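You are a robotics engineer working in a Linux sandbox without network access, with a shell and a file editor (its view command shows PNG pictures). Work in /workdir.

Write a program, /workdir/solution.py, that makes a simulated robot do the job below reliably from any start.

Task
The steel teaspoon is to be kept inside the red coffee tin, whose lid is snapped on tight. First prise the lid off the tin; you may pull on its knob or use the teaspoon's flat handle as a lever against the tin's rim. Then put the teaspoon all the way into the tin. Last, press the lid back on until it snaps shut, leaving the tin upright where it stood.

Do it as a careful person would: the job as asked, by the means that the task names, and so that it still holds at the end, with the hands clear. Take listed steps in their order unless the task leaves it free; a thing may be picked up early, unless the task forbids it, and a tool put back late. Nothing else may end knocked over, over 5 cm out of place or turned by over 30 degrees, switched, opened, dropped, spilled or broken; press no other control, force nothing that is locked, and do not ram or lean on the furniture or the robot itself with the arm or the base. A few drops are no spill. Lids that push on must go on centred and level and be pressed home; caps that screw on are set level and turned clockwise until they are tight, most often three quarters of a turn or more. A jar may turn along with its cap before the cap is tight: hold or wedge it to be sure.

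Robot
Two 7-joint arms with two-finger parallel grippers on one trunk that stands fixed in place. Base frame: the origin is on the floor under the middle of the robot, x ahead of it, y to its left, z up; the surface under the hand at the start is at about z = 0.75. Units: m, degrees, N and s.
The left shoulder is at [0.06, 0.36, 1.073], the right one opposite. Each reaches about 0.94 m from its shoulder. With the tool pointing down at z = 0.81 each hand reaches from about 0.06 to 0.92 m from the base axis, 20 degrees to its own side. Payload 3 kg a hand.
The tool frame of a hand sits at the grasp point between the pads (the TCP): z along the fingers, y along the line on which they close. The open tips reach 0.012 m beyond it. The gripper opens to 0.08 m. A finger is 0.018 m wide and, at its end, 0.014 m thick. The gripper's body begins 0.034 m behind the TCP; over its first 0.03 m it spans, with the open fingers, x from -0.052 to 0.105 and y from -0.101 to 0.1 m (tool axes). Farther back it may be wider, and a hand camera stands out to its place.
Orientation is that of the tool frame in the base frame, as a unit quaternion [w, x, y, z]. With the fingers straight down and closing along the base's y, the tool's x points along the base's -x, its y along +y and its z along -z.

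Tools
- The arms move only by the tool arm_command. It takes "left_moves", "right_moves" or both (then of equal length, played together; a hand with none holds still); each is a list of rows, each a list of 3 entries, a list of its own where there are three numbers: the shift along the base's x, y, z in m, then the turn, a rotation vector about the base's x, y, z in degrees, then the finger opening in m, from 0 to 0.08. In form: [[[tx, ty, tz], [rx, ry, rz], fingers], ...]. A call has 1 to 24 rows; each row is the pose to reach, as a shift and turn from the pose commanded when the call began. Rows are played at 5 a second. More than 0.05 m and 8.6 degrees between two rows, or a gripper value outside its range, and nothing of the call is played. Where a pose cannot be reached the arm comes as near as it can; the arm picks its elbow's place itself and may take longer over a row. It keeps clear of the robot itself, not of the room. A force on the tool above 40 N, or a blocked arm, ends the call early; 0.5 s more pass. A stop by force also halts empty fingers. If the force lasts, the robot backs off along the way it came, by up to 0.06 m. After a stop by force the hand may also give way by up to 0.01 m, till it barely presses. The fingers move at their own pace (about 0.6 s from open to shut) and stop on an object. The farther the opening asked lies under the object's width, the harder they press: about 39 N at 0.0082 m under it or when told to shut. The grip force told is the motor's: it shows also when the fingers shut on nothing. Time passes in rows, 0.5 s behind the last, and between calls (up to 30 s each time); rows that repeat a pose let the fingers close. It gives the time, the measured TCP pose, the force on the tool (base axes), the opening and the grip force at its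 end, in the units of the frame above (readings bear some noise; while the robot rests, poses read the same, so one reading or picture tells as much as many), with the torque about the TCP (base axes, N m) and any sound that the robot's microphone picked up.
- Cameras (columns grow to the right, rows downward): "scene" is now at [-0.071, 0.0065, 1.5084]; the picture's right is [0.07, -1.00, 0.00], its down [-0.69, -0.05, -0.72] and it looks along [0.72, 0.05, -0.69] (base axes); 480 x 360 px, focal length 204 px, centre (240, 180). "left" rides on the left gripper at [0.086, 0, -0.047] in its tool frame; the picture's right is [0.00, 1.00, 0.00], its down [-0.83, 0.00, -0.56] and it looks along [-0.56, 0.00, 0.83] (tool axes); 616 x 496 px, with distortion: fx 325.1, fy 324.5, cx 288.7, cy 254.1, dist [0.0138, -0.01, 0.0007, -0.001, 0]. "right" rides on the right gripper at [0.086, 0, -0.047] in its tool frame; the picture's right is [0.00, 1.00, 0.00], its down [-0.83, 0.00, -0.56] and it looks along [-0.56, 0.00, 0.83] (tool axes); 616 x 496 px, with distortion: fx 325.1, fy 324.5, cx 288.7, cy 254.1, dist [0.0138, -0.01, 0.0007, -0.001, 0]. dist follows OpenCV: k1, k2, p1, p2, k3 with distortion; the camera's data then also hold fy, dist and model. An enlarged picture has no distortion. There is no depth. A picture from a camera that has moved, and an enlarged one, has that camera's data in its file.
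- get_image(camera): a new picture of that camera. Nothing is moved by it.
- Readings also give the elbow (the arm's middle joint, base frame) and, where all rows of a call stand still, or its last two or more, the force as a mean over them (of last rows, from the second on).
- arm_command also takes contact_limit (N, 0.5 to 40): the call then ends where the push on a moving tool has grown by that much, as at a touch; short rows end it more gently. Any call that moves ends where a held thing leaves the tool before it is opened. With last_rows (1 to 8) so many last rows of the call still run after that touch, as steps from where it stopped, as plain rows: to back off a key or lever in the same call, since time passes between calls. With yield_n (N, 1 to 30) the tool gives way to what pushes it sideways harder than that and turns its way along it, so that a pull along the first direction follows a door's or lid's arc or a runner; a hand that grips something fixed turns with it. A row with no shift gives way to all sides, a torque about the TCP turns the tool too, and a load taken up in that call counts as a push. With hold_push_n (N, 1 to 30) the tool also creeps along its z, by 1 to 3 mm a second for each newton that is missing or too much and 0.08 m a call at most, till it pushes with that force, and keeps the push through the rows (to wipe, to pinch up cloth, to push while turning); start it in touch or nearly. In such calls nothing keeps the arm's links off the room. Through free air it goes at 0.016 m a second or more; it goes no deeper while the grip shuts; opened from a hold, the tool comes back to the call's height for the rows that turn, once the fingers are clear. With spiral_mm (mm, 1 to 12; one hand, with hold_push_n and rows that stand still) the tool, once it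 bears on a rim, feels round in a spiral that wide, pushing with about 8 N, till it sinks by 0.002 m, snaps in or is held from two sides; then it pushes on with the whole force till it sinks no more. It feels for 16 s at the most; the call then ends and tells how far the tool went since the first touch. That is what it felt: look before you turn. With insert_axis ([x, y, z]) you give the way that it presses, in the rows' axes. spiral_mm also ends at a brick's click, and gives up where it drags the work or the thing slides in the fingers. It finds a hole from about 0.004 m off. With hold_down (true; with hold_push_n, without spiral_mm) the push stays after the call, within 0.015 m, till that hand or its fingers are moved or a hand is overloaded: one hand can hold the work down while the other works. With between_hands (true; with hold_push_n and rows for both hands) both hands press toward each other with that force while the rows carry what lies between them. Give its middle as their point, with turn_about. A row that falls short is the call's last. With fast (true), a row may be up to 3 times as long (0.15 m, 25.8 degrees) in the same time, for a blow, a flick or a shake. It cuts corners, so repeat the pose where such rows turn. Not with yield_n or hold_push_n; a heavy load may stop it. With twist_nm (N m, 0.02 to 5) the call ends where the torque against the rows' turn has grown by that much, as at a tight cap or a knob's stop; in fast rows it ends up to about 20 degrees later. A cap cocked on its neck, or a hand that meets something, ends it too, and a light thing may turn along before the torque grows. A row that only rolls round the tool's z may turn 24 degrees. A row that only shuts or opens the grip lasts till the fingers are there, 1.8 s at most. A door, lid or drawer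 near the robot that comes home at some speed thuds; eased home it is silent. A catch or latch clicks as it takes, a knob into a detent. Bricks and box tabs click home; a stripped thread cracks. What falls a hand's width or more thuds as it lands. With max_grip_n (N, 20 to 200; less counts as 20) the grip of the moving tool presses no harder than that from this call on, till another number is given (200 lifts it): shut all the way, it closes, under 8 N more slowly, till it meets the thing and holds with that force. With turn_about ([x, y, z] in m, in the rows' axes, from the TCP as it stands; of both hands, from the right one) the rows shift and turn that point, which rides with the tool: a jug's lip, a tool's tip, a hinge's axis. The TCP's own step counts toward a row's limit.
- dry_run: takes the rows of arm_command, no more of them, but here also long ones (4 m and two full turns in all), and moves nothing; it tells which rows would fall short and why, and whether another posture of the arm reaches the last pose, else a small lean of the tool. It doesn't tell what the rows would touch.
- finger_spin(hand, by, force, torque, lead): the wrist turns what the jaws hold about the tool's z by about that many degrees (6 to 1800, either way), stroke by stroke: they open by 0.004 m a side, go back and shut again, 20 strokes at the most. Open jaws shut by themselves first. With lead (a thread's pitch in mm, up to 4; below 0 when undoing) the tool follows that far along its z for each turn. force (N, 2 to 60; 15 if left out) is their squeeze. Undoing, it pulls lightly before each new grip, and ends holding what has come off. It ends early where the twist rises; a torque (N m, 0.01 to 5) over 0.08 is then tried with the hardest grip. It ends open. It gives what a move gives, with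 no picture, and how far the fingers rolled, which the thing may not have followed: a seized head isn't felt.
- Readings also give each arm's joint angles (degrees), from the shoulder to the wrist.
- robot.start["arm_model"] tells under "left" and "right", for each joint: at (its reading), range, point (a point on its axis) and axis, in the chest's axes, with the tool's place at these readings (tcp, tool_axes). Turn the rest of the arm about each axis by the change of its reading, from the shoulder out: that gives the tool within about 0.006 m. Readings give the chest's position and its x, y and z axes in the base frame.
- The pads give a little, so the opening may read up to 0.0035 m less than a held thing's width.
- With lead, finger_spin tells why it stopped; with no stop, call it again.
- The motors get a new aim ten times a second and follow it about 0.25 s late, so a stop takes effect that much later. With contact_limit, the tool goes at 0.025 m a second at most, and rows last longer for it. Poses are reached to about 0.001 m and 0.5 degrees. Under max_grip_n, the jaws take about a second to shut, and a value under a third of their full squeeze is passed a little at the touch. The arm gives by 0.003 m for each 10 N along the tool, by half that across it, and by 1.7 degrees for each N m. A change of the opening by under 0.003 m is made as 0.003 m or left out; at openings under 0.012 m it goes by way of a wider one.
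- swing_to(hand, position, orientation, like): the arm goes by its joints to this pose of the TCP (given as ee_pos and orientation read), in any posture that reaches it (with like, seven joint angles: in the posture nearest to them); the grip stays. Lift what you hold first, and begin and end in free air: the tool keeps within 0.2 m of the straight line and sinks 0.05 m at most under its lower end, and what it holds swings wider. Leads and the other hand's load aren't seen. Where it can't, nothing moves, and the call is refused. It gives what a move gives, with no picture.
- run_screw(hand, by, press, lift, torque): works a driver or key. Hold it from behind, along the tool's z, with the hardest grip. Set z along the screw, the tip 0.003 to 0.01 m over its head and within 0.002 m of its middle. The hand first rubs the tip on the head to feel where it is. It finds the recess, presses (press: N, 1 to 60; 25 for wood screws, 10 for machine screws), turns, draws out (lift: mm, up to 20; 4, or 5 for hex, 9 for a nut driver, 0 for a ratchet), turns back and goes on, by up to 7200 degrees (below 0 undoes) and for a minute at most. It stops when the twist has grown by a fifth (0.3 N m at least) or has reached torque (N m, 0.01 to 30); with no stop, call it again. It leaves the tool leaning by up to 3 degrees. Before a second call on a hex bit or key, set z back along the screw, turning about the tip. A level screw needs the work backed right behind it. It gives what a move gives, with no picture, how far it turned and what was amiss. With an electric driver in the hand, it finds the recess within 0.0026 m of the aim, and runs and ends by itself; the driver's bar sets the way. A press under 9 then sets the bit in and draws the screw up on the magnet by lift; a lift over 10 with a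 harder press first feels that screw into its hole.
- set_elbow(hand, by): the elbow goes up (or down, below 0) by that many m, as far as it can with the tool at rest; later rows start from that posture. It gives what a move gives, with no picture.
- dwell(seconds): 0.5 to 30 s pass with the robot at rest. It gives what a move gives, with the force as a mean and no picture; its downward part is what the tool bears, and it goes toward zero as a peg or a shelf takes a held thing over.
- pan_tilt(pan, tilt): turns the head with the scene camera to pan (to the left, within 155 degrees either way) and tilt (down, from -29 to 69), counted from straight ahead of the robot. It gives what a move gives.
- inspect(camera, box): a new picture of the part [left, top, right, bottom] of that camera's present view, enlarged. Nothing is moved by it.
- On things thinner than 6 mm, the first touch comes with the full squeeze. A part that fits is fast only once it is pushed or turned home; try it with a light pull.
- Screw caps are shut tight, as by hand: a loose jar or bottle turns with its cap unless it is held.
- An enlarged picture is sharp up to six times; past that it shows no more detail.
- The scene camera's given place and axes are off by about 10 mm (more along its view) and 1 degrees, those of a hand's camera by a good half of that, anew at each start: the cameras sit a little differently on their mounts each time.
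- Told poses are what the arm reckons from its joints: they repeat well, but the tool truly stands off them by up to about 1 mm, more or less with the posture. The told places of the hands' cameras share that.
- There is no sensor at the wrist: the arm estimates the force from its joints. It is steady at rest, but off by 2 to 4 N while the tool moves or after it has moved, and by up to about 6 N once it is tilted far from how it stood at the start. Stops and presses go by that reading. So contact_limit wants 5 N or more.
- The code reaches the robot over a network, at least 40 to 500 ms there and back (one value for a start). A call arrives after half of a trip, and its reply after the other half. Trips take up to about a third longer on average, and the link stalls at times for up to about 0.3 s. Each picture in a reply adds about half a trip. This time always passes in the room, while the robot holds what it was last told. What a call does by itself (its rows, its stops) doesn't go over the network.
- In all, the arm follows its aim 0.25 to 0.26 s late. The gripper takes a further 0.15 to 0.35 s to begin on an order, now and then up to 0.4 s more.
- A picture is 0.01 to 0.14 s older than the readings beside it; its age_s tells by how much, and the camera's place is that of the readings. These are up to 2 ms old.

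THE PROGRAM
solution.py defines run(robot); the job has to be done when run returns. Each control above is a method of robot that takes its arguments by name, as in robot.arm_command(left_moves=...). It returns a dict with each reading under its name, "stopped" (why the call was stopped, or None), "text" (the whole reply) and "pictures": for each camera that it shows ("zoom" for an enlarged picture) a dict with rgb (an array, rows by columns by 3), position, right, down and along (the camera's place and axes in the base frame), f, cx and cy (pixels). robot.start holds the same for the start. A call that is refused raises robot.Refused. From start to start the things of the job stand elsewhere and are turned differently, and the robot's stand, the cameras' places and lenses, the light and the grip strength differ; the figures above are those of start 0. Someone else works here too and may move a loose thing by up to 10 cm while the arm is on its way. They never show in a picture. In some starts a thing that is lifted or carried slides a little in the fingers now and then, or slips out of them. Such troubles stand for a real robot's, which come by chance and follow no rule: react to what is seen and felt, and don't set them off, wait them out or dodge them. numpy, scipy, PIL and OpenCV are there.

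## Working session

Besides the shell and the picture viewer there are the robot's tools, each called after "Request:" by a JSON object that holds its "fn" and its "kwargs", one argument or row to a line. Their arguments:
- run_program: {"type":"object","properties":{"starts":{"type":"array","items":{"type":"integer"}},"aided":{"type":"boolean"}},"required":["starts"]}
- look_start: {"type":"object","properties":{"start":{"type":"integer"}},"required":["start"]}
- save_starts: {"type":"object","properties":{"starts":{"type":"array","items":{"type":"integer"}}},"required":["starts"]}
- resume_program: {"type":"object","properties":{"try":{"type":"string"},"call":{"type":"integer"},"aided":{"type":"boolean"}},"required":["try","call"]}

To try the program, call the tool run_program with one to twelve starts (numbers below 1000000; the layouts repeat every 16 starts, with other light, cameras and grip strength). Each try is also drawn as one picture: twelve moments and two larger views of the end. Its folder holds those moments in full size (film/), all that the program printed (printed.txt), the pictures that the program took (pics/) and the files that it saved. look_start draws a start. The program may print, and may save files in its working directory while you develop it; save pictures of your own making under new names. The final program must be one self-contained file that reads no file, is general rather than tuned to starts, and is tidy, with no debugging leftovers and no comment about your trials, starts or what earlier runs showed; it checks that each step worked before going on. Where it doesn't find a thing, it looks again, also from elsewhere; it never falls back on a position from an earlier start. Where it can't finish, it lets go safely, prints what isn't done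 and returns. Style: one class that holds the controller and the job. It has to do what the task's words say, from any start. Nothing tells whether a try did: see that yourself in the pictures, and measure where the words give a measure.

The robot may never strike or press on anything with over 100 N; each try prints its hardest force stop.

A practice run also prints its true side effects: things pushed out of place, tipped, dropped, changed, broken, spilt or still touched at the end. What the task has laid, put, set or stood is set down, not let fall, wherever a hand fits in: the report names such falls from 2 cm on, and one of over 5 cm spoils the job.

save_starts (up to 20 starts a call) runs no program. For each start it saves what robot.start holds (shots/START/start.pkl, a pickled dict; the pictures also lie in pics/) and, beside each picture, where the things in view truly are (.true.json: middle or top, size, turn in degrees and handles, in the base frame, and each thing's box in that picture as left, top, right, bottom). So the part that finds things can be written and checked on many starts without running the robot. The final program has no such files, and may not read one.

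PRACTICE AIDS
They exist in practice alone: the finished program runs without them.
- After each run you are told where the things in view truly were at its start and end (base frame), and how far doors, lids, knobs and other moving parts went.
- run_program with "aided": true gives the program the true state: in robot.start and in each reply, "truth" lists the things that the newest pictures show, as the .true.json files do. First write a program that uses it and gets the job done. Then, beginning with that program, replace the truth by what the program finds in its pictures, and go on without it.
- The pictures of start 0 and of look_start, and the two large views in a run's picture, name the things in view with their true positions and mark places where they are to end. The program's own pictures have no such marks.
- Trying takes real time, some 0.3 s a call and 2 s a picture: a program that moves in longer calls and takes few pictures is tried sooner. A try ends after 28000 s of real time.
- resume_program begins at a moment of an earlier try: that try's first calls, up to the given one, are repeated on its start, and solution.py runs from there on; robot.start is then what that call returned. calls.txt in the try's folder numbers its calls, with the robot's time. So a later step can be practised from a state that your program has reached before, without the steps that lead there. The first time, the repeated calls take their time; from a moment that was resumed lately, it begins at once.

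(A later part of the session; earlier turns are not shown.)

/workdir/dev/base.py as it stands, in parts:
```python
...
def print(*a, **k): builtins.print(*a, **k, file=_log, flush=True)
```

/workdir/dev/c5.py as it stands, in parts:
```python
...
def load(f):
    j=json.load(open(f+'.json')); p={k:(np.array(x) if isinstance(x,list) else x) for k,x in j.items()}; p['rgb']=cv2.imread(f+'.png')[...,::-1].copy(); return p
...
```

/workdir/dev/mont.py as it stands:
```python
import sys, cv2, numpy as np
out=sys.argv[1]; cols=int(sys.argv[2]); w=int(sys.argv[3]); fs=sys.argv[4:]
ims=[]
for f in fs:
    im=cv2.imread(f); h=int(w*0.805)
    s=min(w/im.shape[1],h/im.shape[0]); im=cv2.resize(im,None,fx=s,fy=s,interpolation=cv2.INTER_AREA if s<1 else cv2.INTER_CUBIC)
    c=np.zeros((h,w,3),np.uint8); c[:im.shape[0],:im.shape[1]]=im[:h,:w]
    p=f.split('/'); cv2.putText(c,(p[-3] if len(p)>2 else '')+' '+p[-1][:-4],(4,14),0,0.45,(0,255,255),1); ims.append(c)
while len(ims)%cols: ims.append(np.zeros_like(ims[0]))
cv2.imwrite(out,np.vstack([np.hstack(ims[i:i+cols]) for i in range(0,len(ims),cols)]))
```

```bash
cd /workdir && for f in c1 c2 c3 c4 c5; do echo "## $f"; cat dev/$f.py; done; ls shots/0 shots/0/pics; python3 -c "
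import pickle
S=pickle.load(open('shots/0/start.pkl','rb'))
print({k:(type(v).__name__) for k,v in S.items()})
print(S['pictures'].keys()); print({k:v for k,v in S['pictures']['scene'].items() if k!='rgb'})
"; python3 dev/mont.py my/m.png 4 480 shots/{0,1,2,3,4,5,6,7,8,9,10,11}/pics/*scene.png
```

```text
## c1
from vis0 import *
import json
TIN=[(0.053,0),(0.053,0.135)]
LID=[(0.056,0),(0.056,0.016),(0.050,0.021),(0.035,0.0245),(0.015,0.026)]
KNOB=[(0.005,0.031),(0.0105,0.036),(0.0105,0.041),(0.007,0.044)]
ims=[]
for i in (1,2,3,4,5,7):
    r=pickle.load(open(f'../runs/010_start7/rec{i:03d}.pkl','rb')); v=view(r['pic']); c=np.array(r['truth']['red coffee tin']['centre']); c[2]=0.75
    im=r['pic']['rgb'][...,::-1].copy(); red=np.clip(redness(v.rgb)*400+60,0,255).astype(np.uint8)
    for prof,z in((TIN,0),(LID,0.121),(KNOB,0.121)):
        Q,n,_=hull(v,rings(prof)+c+[0,0,z])
        for u in project(v,Q): cv2.circle(im,(int(round(u[0])),int(round(u[1]))),0,(0,255,0),-1)
    ims.append(np.vstack([im,cv2.cvtColor(red,cv2.COLOR_GRAY2BGR)]))
cv2.imwrite('../my/m.png',np.hstack([ims[0],ims[3],ims[5]]))
## c2
from vis0 import *
from scipy.sparse import lil_matrix
recs=[]
for si,s in enumerate((7,11,15,12)):
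    for i in range(1,17):
        r=pickle.load(open(f'../runs/010_start{s}/rec{i:03d}.pkl','rb')); r['set']=si*2+(r['cam']=='left'); r['si']=si
        r['c']=np.array(r['truth']['red coffee tin']['centre']); r['c'][2]=0.75
        r['red']=redness(r['pic']['rgb'].astype(np.float32)); recs.append(r)
names='rt rb zb rl zs r2 z2 r3 z3 kr kz1 kz2 kr2'.split()
g0=np.array([0.0525,0.047,0.006,0.0558,0.016,0.050,0.021,0.035,0.0245,0.0105,0.036,0.041,0.007])
def parts(g):
    rt,rb,zb,rl,zs,r2,z2,r3,z3,kr,kz1,kz2,kr2=g
    return [[(rb,0),(rb*.3+rt*.7,zb*.3),(rt,zb),(rt,0.135)],[(rl,.121),(rl,.121+zs),(r2,.121+z2),(r3,.121+z3),(0.015,.147)],[(0.005,.152),(kr,.121+kz1),(kr,.121+kz2),(kr2,.165)]]
def hull_w(v,P,step=4):
    uv=project(v,P); i=cv2.convexHull(uv.astype(np.float32),returnPoints=False).ravel(); i=np.r_[i,i[0]]
    s=np.r_[0,np.cumsum(np.linalg.norm(np.diff(uv[i],axis=0),axis=1))]; t=np.arange(0,s[-1],step)
    k=np.searchsorted(s,t,'right')-1; w=(t-s[k])/(s[k+1]-s[k]); return i[k],i[k+1],w[:,None]
x=np.r_[g0,np.zeros(8),np.zeros(48)]
for rad in (10,6,4,3,3,2.5):
    g=x[:13]; obs=[]; PR=[rings(p) for p in parts(g)]
    for r in recs:
        v=view(r['pic'],x[21+6*r['set']:27+6*r['set']]); c=r['c']+np.r_[x[13+2*r['si']:15+2*r['si']],0]
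        H=[hull(v,P+c) for P in PR]; o=[]
        for k in range(3):
            a,b,w=hull_w(v,PR[k]+c); Q,n,_=H[k]; uv=project(v,Q)
            if k==0: keep=~inside(H[1][2],uv,-3)
            if k==1: keep=~inside(H[0][2],uv,-2)&~inside(H[2][2],uv,-3)
            if k==2: keep=inside(H[1][2],uv,4)&(Q[:,2]>0.907)
            t=np.arange(-rad-1,rad+1.01,0.25); pr=sample(r['red'],uv[:,None]+t[:,None]*n[:,None])
            d=(pr[:,:-8]-pr[:,8:])*(1 if k<2 else -1); j=d.argmax(1); st=d.max(1); keep&=(st>0.05)&(j>0)&(j<d.shape[1]-1)&(uv[:,1]<355)
            o.append((a[keep],b[keep],w[keep],n[keep],(uv+t[4:-4][j][:,None]*n)[keep]))
        obs.append(o)
    def f(x):
        PR=[rings(p) for p in parts(x[:13])]; out=[(x[:13]-g0)/0.002,x[13:21]/0.0001]
        for r,o in zip(recs,obs):
            m=x[21+6*r['set']:27+6*r['set']]; R=np.c_[r['pic']['right'],r['pic']['down'],r['pic']['along']]; p=r['pic']
            v=NS(R=R@Rot.from_rotvec(m[3:]).as_matrix(),p=p['position']+R@m[:3],f=np.array([p['f'],p['fy']]),c=np.array([p['cx'],p['cy']]),k=p['dist'])
            c=r['c']+np.r_[x[13+2*r['si']:15+2*r['si']],0]
            for k,(a,b,w,n,e) in enumerate(o): out.append(((project(v,PR[k][a]*(1-w)+PR[k][b]*w+c)-e)*n).sum(1))
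        return np.concatenate(out)
    res=least_squares(f,x,loss='soft_l1',f_scale=0.6,x_scale=0.001,max_nfev=6); x=res.x
    print(rad,np.median(abs(res.fun)),len(res.fun))
print(dict(zip(names,np.round(x[:13],4).tolist()))); print(x[13:21]*1000); M=x[21:].reshape(8,6); print(np.c_[M[:,:3]*1000,np.degrees(M[:,3:])].round(2))
pickle.dump(M,open('mounts.pkl','wb'))
## c3
from vis0 import *
M=pickle.load(open('mounts.pkl','rb')); ims=[]
line=np.array([[0.008,0.0,0.0115],[0.008,0.014,0.0115],[0.009,0.014,-0.008],[0.0105,0.026,-0.028]])
for si,s in enumerate((7,11,15,12)):
  row=[]
  for i in (6,7,15):
    r=pickle.load(open(f'../runs/010_start{s}/rec{i:03d}.pkl','rb')); h=r['cam']; v=view(r['pic'],M[si*2+(h=='left')]); p,R=toolpose(r,h); w=r['read'][h+'_grip_width']
    im=cv2.resize(r['pic']['rgb'][...,::-1],None,fx=2,fy=2,interpolation=cv2.INTER_CUBIC)
    for sg in(1,-1):
        uv=project(v,p+((line+[0,w/2,0])*[1,sg,1])@R.T)
        cv2.polylines(im,[np.int32((uv*2+.5)*16)],False,(0,255,0),1,cv2.LINE_AA,4)
    row.append(im[660:,:] if i==6 else im[660:,420:800])
    if i==6: print((r['pic']['position']-p)@R, R.T@r['pic']['along'], r['pic']['f'],r['pic']['cx'],r['pic']['cy'])
  ims.append(np.hstack(row))
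cv2.imwrite('../my/m.png',np.vstack(ims))
## c4
from vis0 import *
M=pickle.load(open('mounts.pkl','rb')); recs=[]
for si,s in enumerate((7,11,15,12)):
  rel=[]
  for i in range(1,17):
    r=pickle.load(open(f'../runs/010_start{s}/rec{i:03d}.pkl','rb')); h=r['cam']; r['v']=view(r['pic'],M[si*2+(h=='left')]); r['p'],r['R']=toolpose(r,h); r['w']=r['read'][h+'_grip_width']
    r['img']=cv2.GaussianBlur(r['v'].rgb,(0,0),0.7); recs.append(r); rel.append(np.r_[(r['pic']['position']-r['p'])@r['R'], r['R'].T@r['pic']['along']])
  print(np.mean(rel[:8],0),np.std(rel[:8],0)); 
def segs(g):
    return np.array([[[0.008,0.002,g[0]],[0.008,0.012,g[0]]],[[0.009,g[1],0.006],[0.009,g[2],-0.005]],[[0.009,g[3],-0.009],[0.0105,g[4],-0.022]],[[-0.009,0.001,g[5]],[-0.009,0.006,g[5]]],[[0.009,g[6],0.006],[0.009,g[7],-0.005]]])
g=np.array([0.009,0.0135,0.014,0.0165,0.024,-0.008,0.0085,0.0085])
t8=np.linspace(0,1,8)[:,None]
def pts(g,r):
    S=segs(g); P=(S[:,:1]*(1-t8)+S[:,1:]*t8)+[0,r['w']/2,0]; P=np.concatenate([P,P*[1,-1,1]]); return project(r['v'],r['p']+P@r['R'].T)
for rad in (6,4,3,2.5):
    obs=[]
    for r in recs:
        uv=pts(g,r); d=np.gradient(uv,axis=1); n=d[...,::-1]*[1,-1]; n/=np.linalg.norm(n,axis=-1,keepdims=True); uv=uv.reshape(-1,2); n=n.reshape(-1,2)
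        t=np.arange(-rad-1,rad+1.01,0.25); pr=sample(r['img'],uv[:,None]+t[:,None]*n[:,None]); e=np.linalg.norm(pr[:,:-8]-pr[:,8:],axis=-1); j=e.argmax(1)
        keep=(e.max(1)>15)&(j>0)&(j<e.shape[1]-1)&(uv[:,1]<490)&(uv[:,0]>4)&(uv[:,0]<611); obs.append((keep,n,uv+t[4:-4][j][:,None]*n))
    def f(g): return np.concatenate([(((pts(g,r).reshape(-1,2)-e)*n).sum(1))[k] for r,(k,n,e) in zip(recs,obs)])
    res=least_squares(f,g,loss='soft_l1',f_scale=1,x_scale=0.001); g=res.x; print(rad,np.median(abs(res.fun)),len(res.fun),g*1000, np.mean([k.reshape(2,5,8).mean((0,2)) for k,_,_ in obs],0))
## c5
from vis0 import *
import json
M=pickle.load(open('mounts.pkl','rb'))
def load(f):
    j=json.load(open(f+'.json')); p={k:(np.array(x) if isinstance(x,list) else x) for k,x in j.items()}; p['rgb']=cv2.imread(f+'.png')[...,::-1].copy(); return p
c=np.array([0.652,0.106,0.75]); a=np.radians(109); ux=np.array([np.cos(a),np.sin(a),0]); uy=np.array([-np.sin(a),np.cos(a),0]); uz=np.array([0,0,1.])
X=np.arange(-0.08,0.08,0.0001); out=[]
for f,ax,z0 in (('../runs/006_start7/pics/003_zoom',uy,0.010),('../runs/006_start7/pics/008_zoom',uz,0.0)):
    v=view(load(f),M[1]*[1,1,1,0,0,0]); R0=np.c_[load(f)['right'],load(f)['down'],load(f)['along']]
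    # mount is given in the un-zoomed camera's axes
    g=load(f.replace('003_zoom','002_left').replace('008_zoom','007_left')); v0=view(g,M[1]); Rg=np.c_[g['right'],g['down'],g['along']]
    v.p=v0.p; v.R=v0.R@Rg.T@R0
    Y=np.arange(0.025,-0.02,-0.0001); P=c+z0*uz+X[None,:,None]*ux+Y[:,None,None]*ax
    im=sample(v.rgb,project(v,P)).astype(np.uint8)[...,::-1].copy()
    for x in range(-80,80,10): cv2.line(im,(x*10+800,0),(x*10+800,450),(0,255,0),1); cv2.putText(im,str(x),(x*10+802,12),0,.45,(255,255,255))
    for y in range(-20,25,5): cv2.line(im,(0,250-y*10),(1600,250-y*10),(0,160,0),1); cv2.putText(im,str(y),(2,248-y*10),0,.45,(255,255,255))
    out.append(im)
cv2.imwrite('../my/m.png',np.vstack(out))
shots/0:
pics
start.pkl

shots/0/pics:
000_left.json
000_left.png
000_left.true.json
000_right.json
000_right.png
000_right.true.json
000_scene.json
000_scene.png
000_scene.true.json
{'stopped': 'NoneType', 'text': 'str', 'clock': 'float', 'left_ee_pos': 'list', 'left_orientation': 'list', 'left_contact_force': 'list', 'left_moment': 'list', 'left_grip_width': 'float', 'left_grip_force': 'float', 'left_joint angles': 'list', 'left_elbow': 'list', 'right_ee_pos': 'list', 'right_orientation': 'list', 'right_contact_force': 'list', 'right_moment': 'list', 'right_grip_width': 'float', 'right_grip_force': 'float', 'right_joint angles': 'list', 'right_elbow': 'list', 'chest position': 'list', 'chest axes': 'list', 'head pan, tilt': 'list', 'pictures': 'dict', 'arm_model': 'dict'}
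dict_keys(['scene', 'right', 'left'])
{'position': array([-0.071 ,  0.0065,  1.5084]), 'right': array([ 0.0692, -0.9976,  0.    ]), 'down': array([-0.6897, -0.0479, -0.7225]), 'along': array([ 0.7207,  0.05  , -0.6914]), 'f': 203.7, 'cx': 240.0, 'cy': 180.0, 'age_s': 0.032}
```

View /workdir/my/m.png

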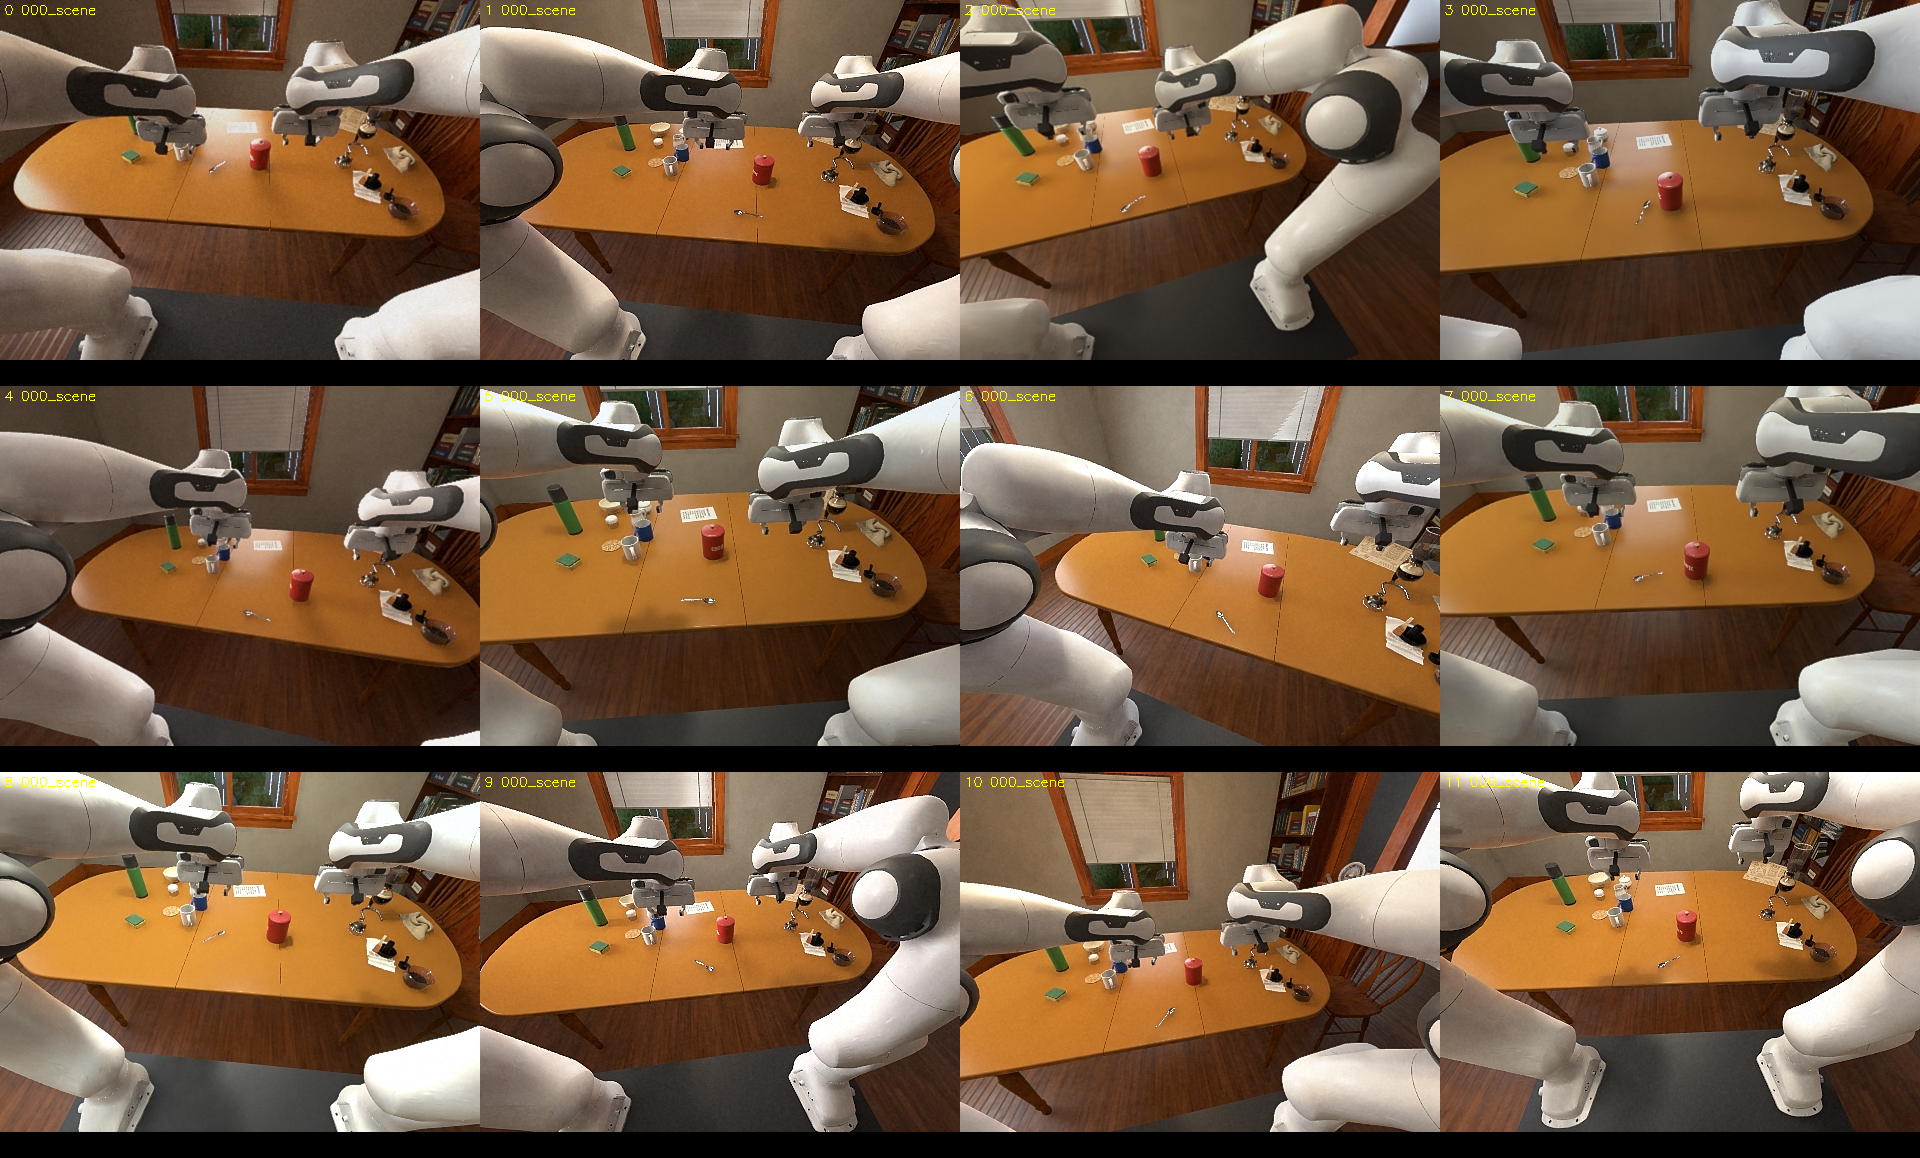

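```bash
cd /workdir && python3 dev/mont.py my/m.png 4 480 shots/{0,1,2,3,9,10}/pics/*{left,right}.png; python3 - <<'E'
import json,pickle,numpy as np
for s in range(16):
    T={o['name']:o for o in json.load(open(f'shots/{s}/pics/000_scene.true.json'))['things']}
    S=pickle.load(open(f'shots/{s}/start.pkl','rb'))
    print(s,T['red coffee tin']['centre'][:2],T['teaspoon']['centre'][:2],T['teaspoon']['yaw'],S['left_ee_pos'],S['right_ee_pos'],S['left_orientation'],S['right_orientation'],S['chest position'],S['head pan, tilt'])
E
```

```text
0 [0.844, -0.033] [0.803, 0.192] 145.0 [0.4674, 0.2532, 1.1068] [0.5353, -0.1488, 1.1149] [0.001, 0.0, 1.0, 0.0] [0.0, 0.001, 1.0, 0.0] [0.0001, 0.0001, 1.073] [4.0, 43.7]
1 [0.849, -0.125] [0.579, -0.048] 84.0 [0.5348, 0.1003, 1.1529] [0.6183, -0.2936, 1.1306] [0.0, 0.0, 1.0, 0.0] [0.0, 0.0, 1.0, 0.0] [0.0001, -0.0, 1.0731] [6.4, 39.4]
2 [0.77, -0.003] [0.559, 0.118] 122.0 [0.5038, 0.2119, 1.1993] [0.5399, -0.1542, 1.1076] [0.0, 0.001, 1.0, 0.0] [0.001, 0.001, 1.0, 0.001] [0.0001, 0.0, 1.073] [-16.7, 44.8]
3 [0.687, -0.034] [0.638, 0.092] -22.0 [0.5659, 0.2996, 1.1347] [0.4786, -0.2082, 1.2034] [-0.001, 0.0, 1.0, 0.0] [0.0, 0.001, 1.0, 0.0] [0.0001, 0.0001, 1.0731] [-5.3, 40.0]
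4 [0.776, -0.119] [0.591, 0.087] 78.0 [0.5271, 0.211, 1.1751] [0.6136, -0.3126, 1.1171] [-0.001, 0.001, 1.0, 0.0] [-0.001, 0.001, 1.0, 0.0] [-0.0001, 0.0, 1.0729] [11.2, 35.8]
5 [0.857, -0.034] [0.558, 0.044] -99.0 [0.6314, 0.1881, 1.1283] [0.5128, -0.2279, 1.1088] [0.0, 0.0, 1.0, 0.0] [0.001, 0.001, 1.0, 0.0] [0.0002, -0.0001, 1.0729] [-3.7, 42.0]
6 [0.821, -0.022] [0.544, 0.136] 51.0 [0.477, 0.246, 1.1125] [0.6121, -0.2385, 1.2] [0.0, 0.0, 1.0, 0.0] [0.0, 0.001, 1.0, -0.001] [-0.0001, 0.0002, 1.073] [20.3, 36.1]
7 [0.674, -0.112] [0.652, 0.106] 109.0 [0.5639, 0.1954, 1.136] [0.4492, -0.2714, 1.1995] [0.0, 0.001, 1.0, 0.0] [0.0, 0.0, 1.0, 0.0] [-0.0, -0.0001, 1.0729] [-1.8, 44.7]
8 [0.795, -0.126] [0.759, 0.201] -53.0 [0.5576, 0.1441, 1.143] [0.5868, -0.2913, 1.1189] [0.0, 0.0, 1.0, 0.0] [0.0, 0.001, 1.0, 0.0] [-0.0, -0.0001, 1.073] [4.6, 46.5]
9 [0.84, -0.155] [0.625, 0.001] -134.0 [0.5278, 0.1085, 1.1496] [0.627, -0.308, 1.1189] [0.0, 0.0, 1.0, 0.0] [0.0, 0.001, 1.0, -0.001] [-0.0001, -0.0, 1.0728] [-7.3, 43.0]
10 [0.819, -0.147] [0.56, 0.041] -43.0 [0.5585, 0.1012, 1.1005] [0.4449, -0.2917, 1.1811] [0.0, 0.0, 1.0, 0.0] [-0.001, 0.001, 1.0, 0.0] [-0.0001, 0.0002, 1.073] [-12.2, 32.2]
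11 [0.697, -0.052] [0.508, 0.042] 123.0 [0.5876, 0.1871, 1.1649] [0.6316, -0.2945, 1.1933] [0.0, 0.001, 1.0, 0.0] [0.0, 0.0, 1.0, 0.0] [-0.0001, -0.0002, 1.0731] [-2.5, 48.2]
12 [0.634, -0.173] [0.559, 0.148] -34.0 [0.6622, 0.1821, 1.1655] [0.5208, -0.277, 1.1333] [0.0, 0.0, 1.0, 0.0] [0.0, 0.0, 1.0, 0.0] [0.0001, -0.0001, 1.073] [-14.3, 54.2]
13 [0.755, -0.028] [0.633, 0.073] -91.0 [0.4909, 0.1561, 1.2002] [0.5434, -0.2127, 1.1472] [0.0, 0.0, 1.0, 0.0] [0.0, -0.001, 1.0, 0.0] [-0.0, -0.0001, 1.0729] [0.9, 40.1]
14 [0.758, -0.005] [0.698, 0.17] 142.0 [0.5171, 0.215, 1.2001] [0.6338, -0.2743, 1.1537] [-0.001, 0.0, 1.0, -0.001] [-0.001, 0.0, 1.0, 0.0] [-0.0, -0.0, 1.0728] [12.1, 40.5]
15 [0.639, -0.115] [0.513, 0.065] 96.0 [0.5437, 0.1078, 1.1946] [0.572, -0.3021, 1.1464] [-0.001, 0.0, 1.0, 0.001] [0.0, 0.0, 1.0, 0.0] [0.0, 0.0, 1.0729] [-4.1, 35.4]
```

View /workdir/my/m.png

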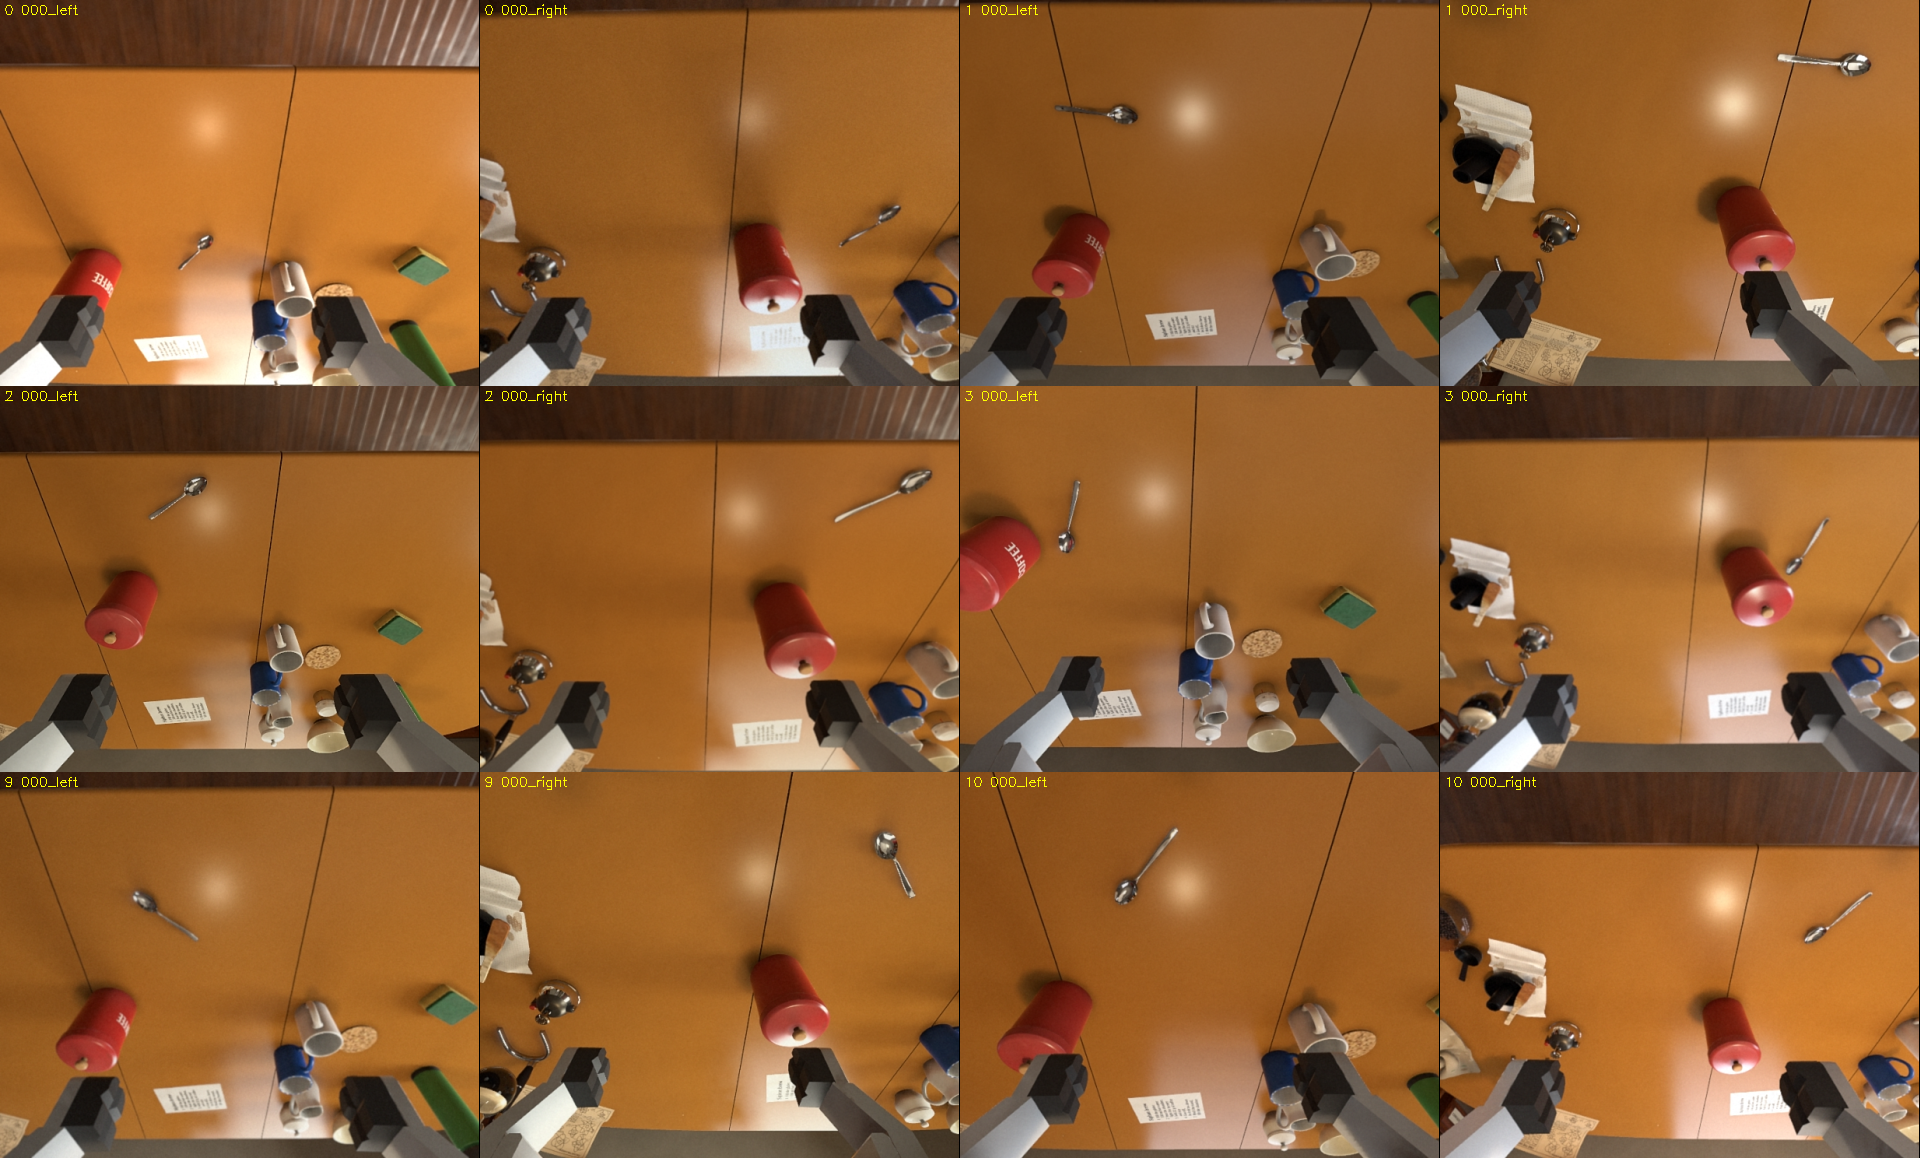

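```bash
cd /workdir && ls runs/009_start3/pics | grep png | tr '\n' ' '; echo; python3 dev/mont.py my/m.png 5 384 $(ls runs/009_start3/pics/*{left,right}.png | sort | sed -n '3,27p')
```

```text
000_left.png 000_right.png 000_scene.png 002_right.png 004_right.png 008_right.png 010_right.png 016_right.png 019_left.png 023_left.png 025_left.png 027_left.png 032_left.png 034_left.png 036_left.png 039_left.png 041_left.png 045_left.png 047_right.png 048_scene.png 050_right.png 051_scene.png 053_right.png 055_right.png 058_left.png 060_right.png 064_right.png 067_right.png 070_right.png 072_right.png 074_right.png 078_right.png 082_right.png 085_right.png 088_right.png 090_right.png 092_right.png 095_right.png 099_right.png 101_right.png 
```

View /workdir/my/m.png

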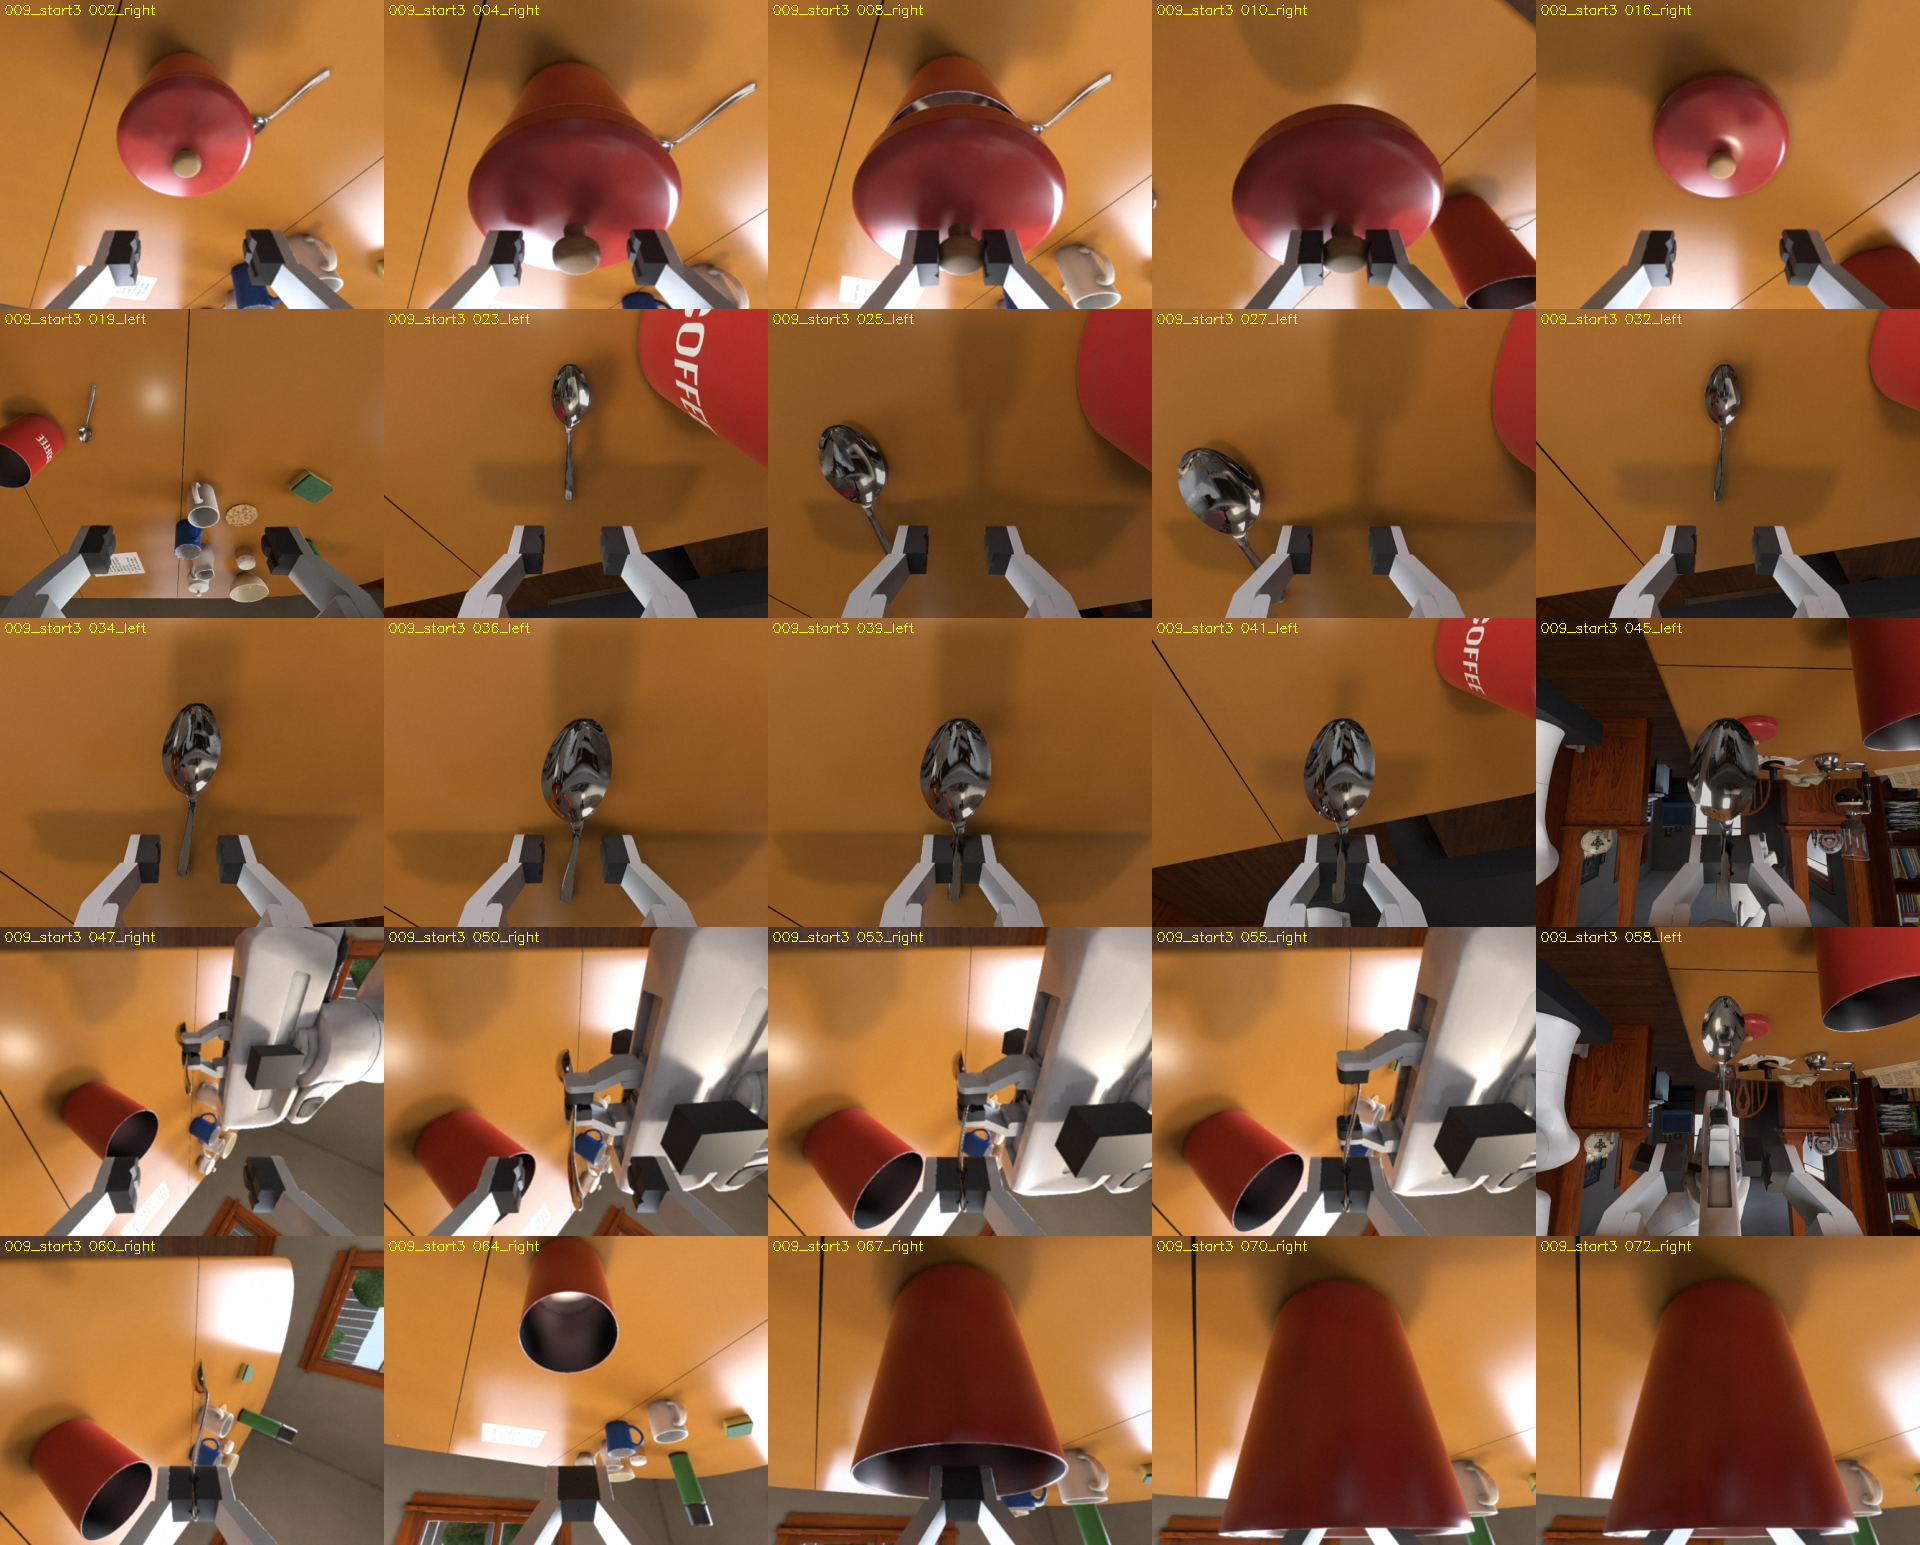

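```bash
cd /workdir && for s in 0 1 5 8 9 12; do ls runs/009_start$s/pics/*right.png | sort | tail -14 | head -7; done > /tmp/l.txt; python3 dev/mont.py my/m.png 7 274 $(cat /tmp/l.txt)
```

```text
(no output)
```

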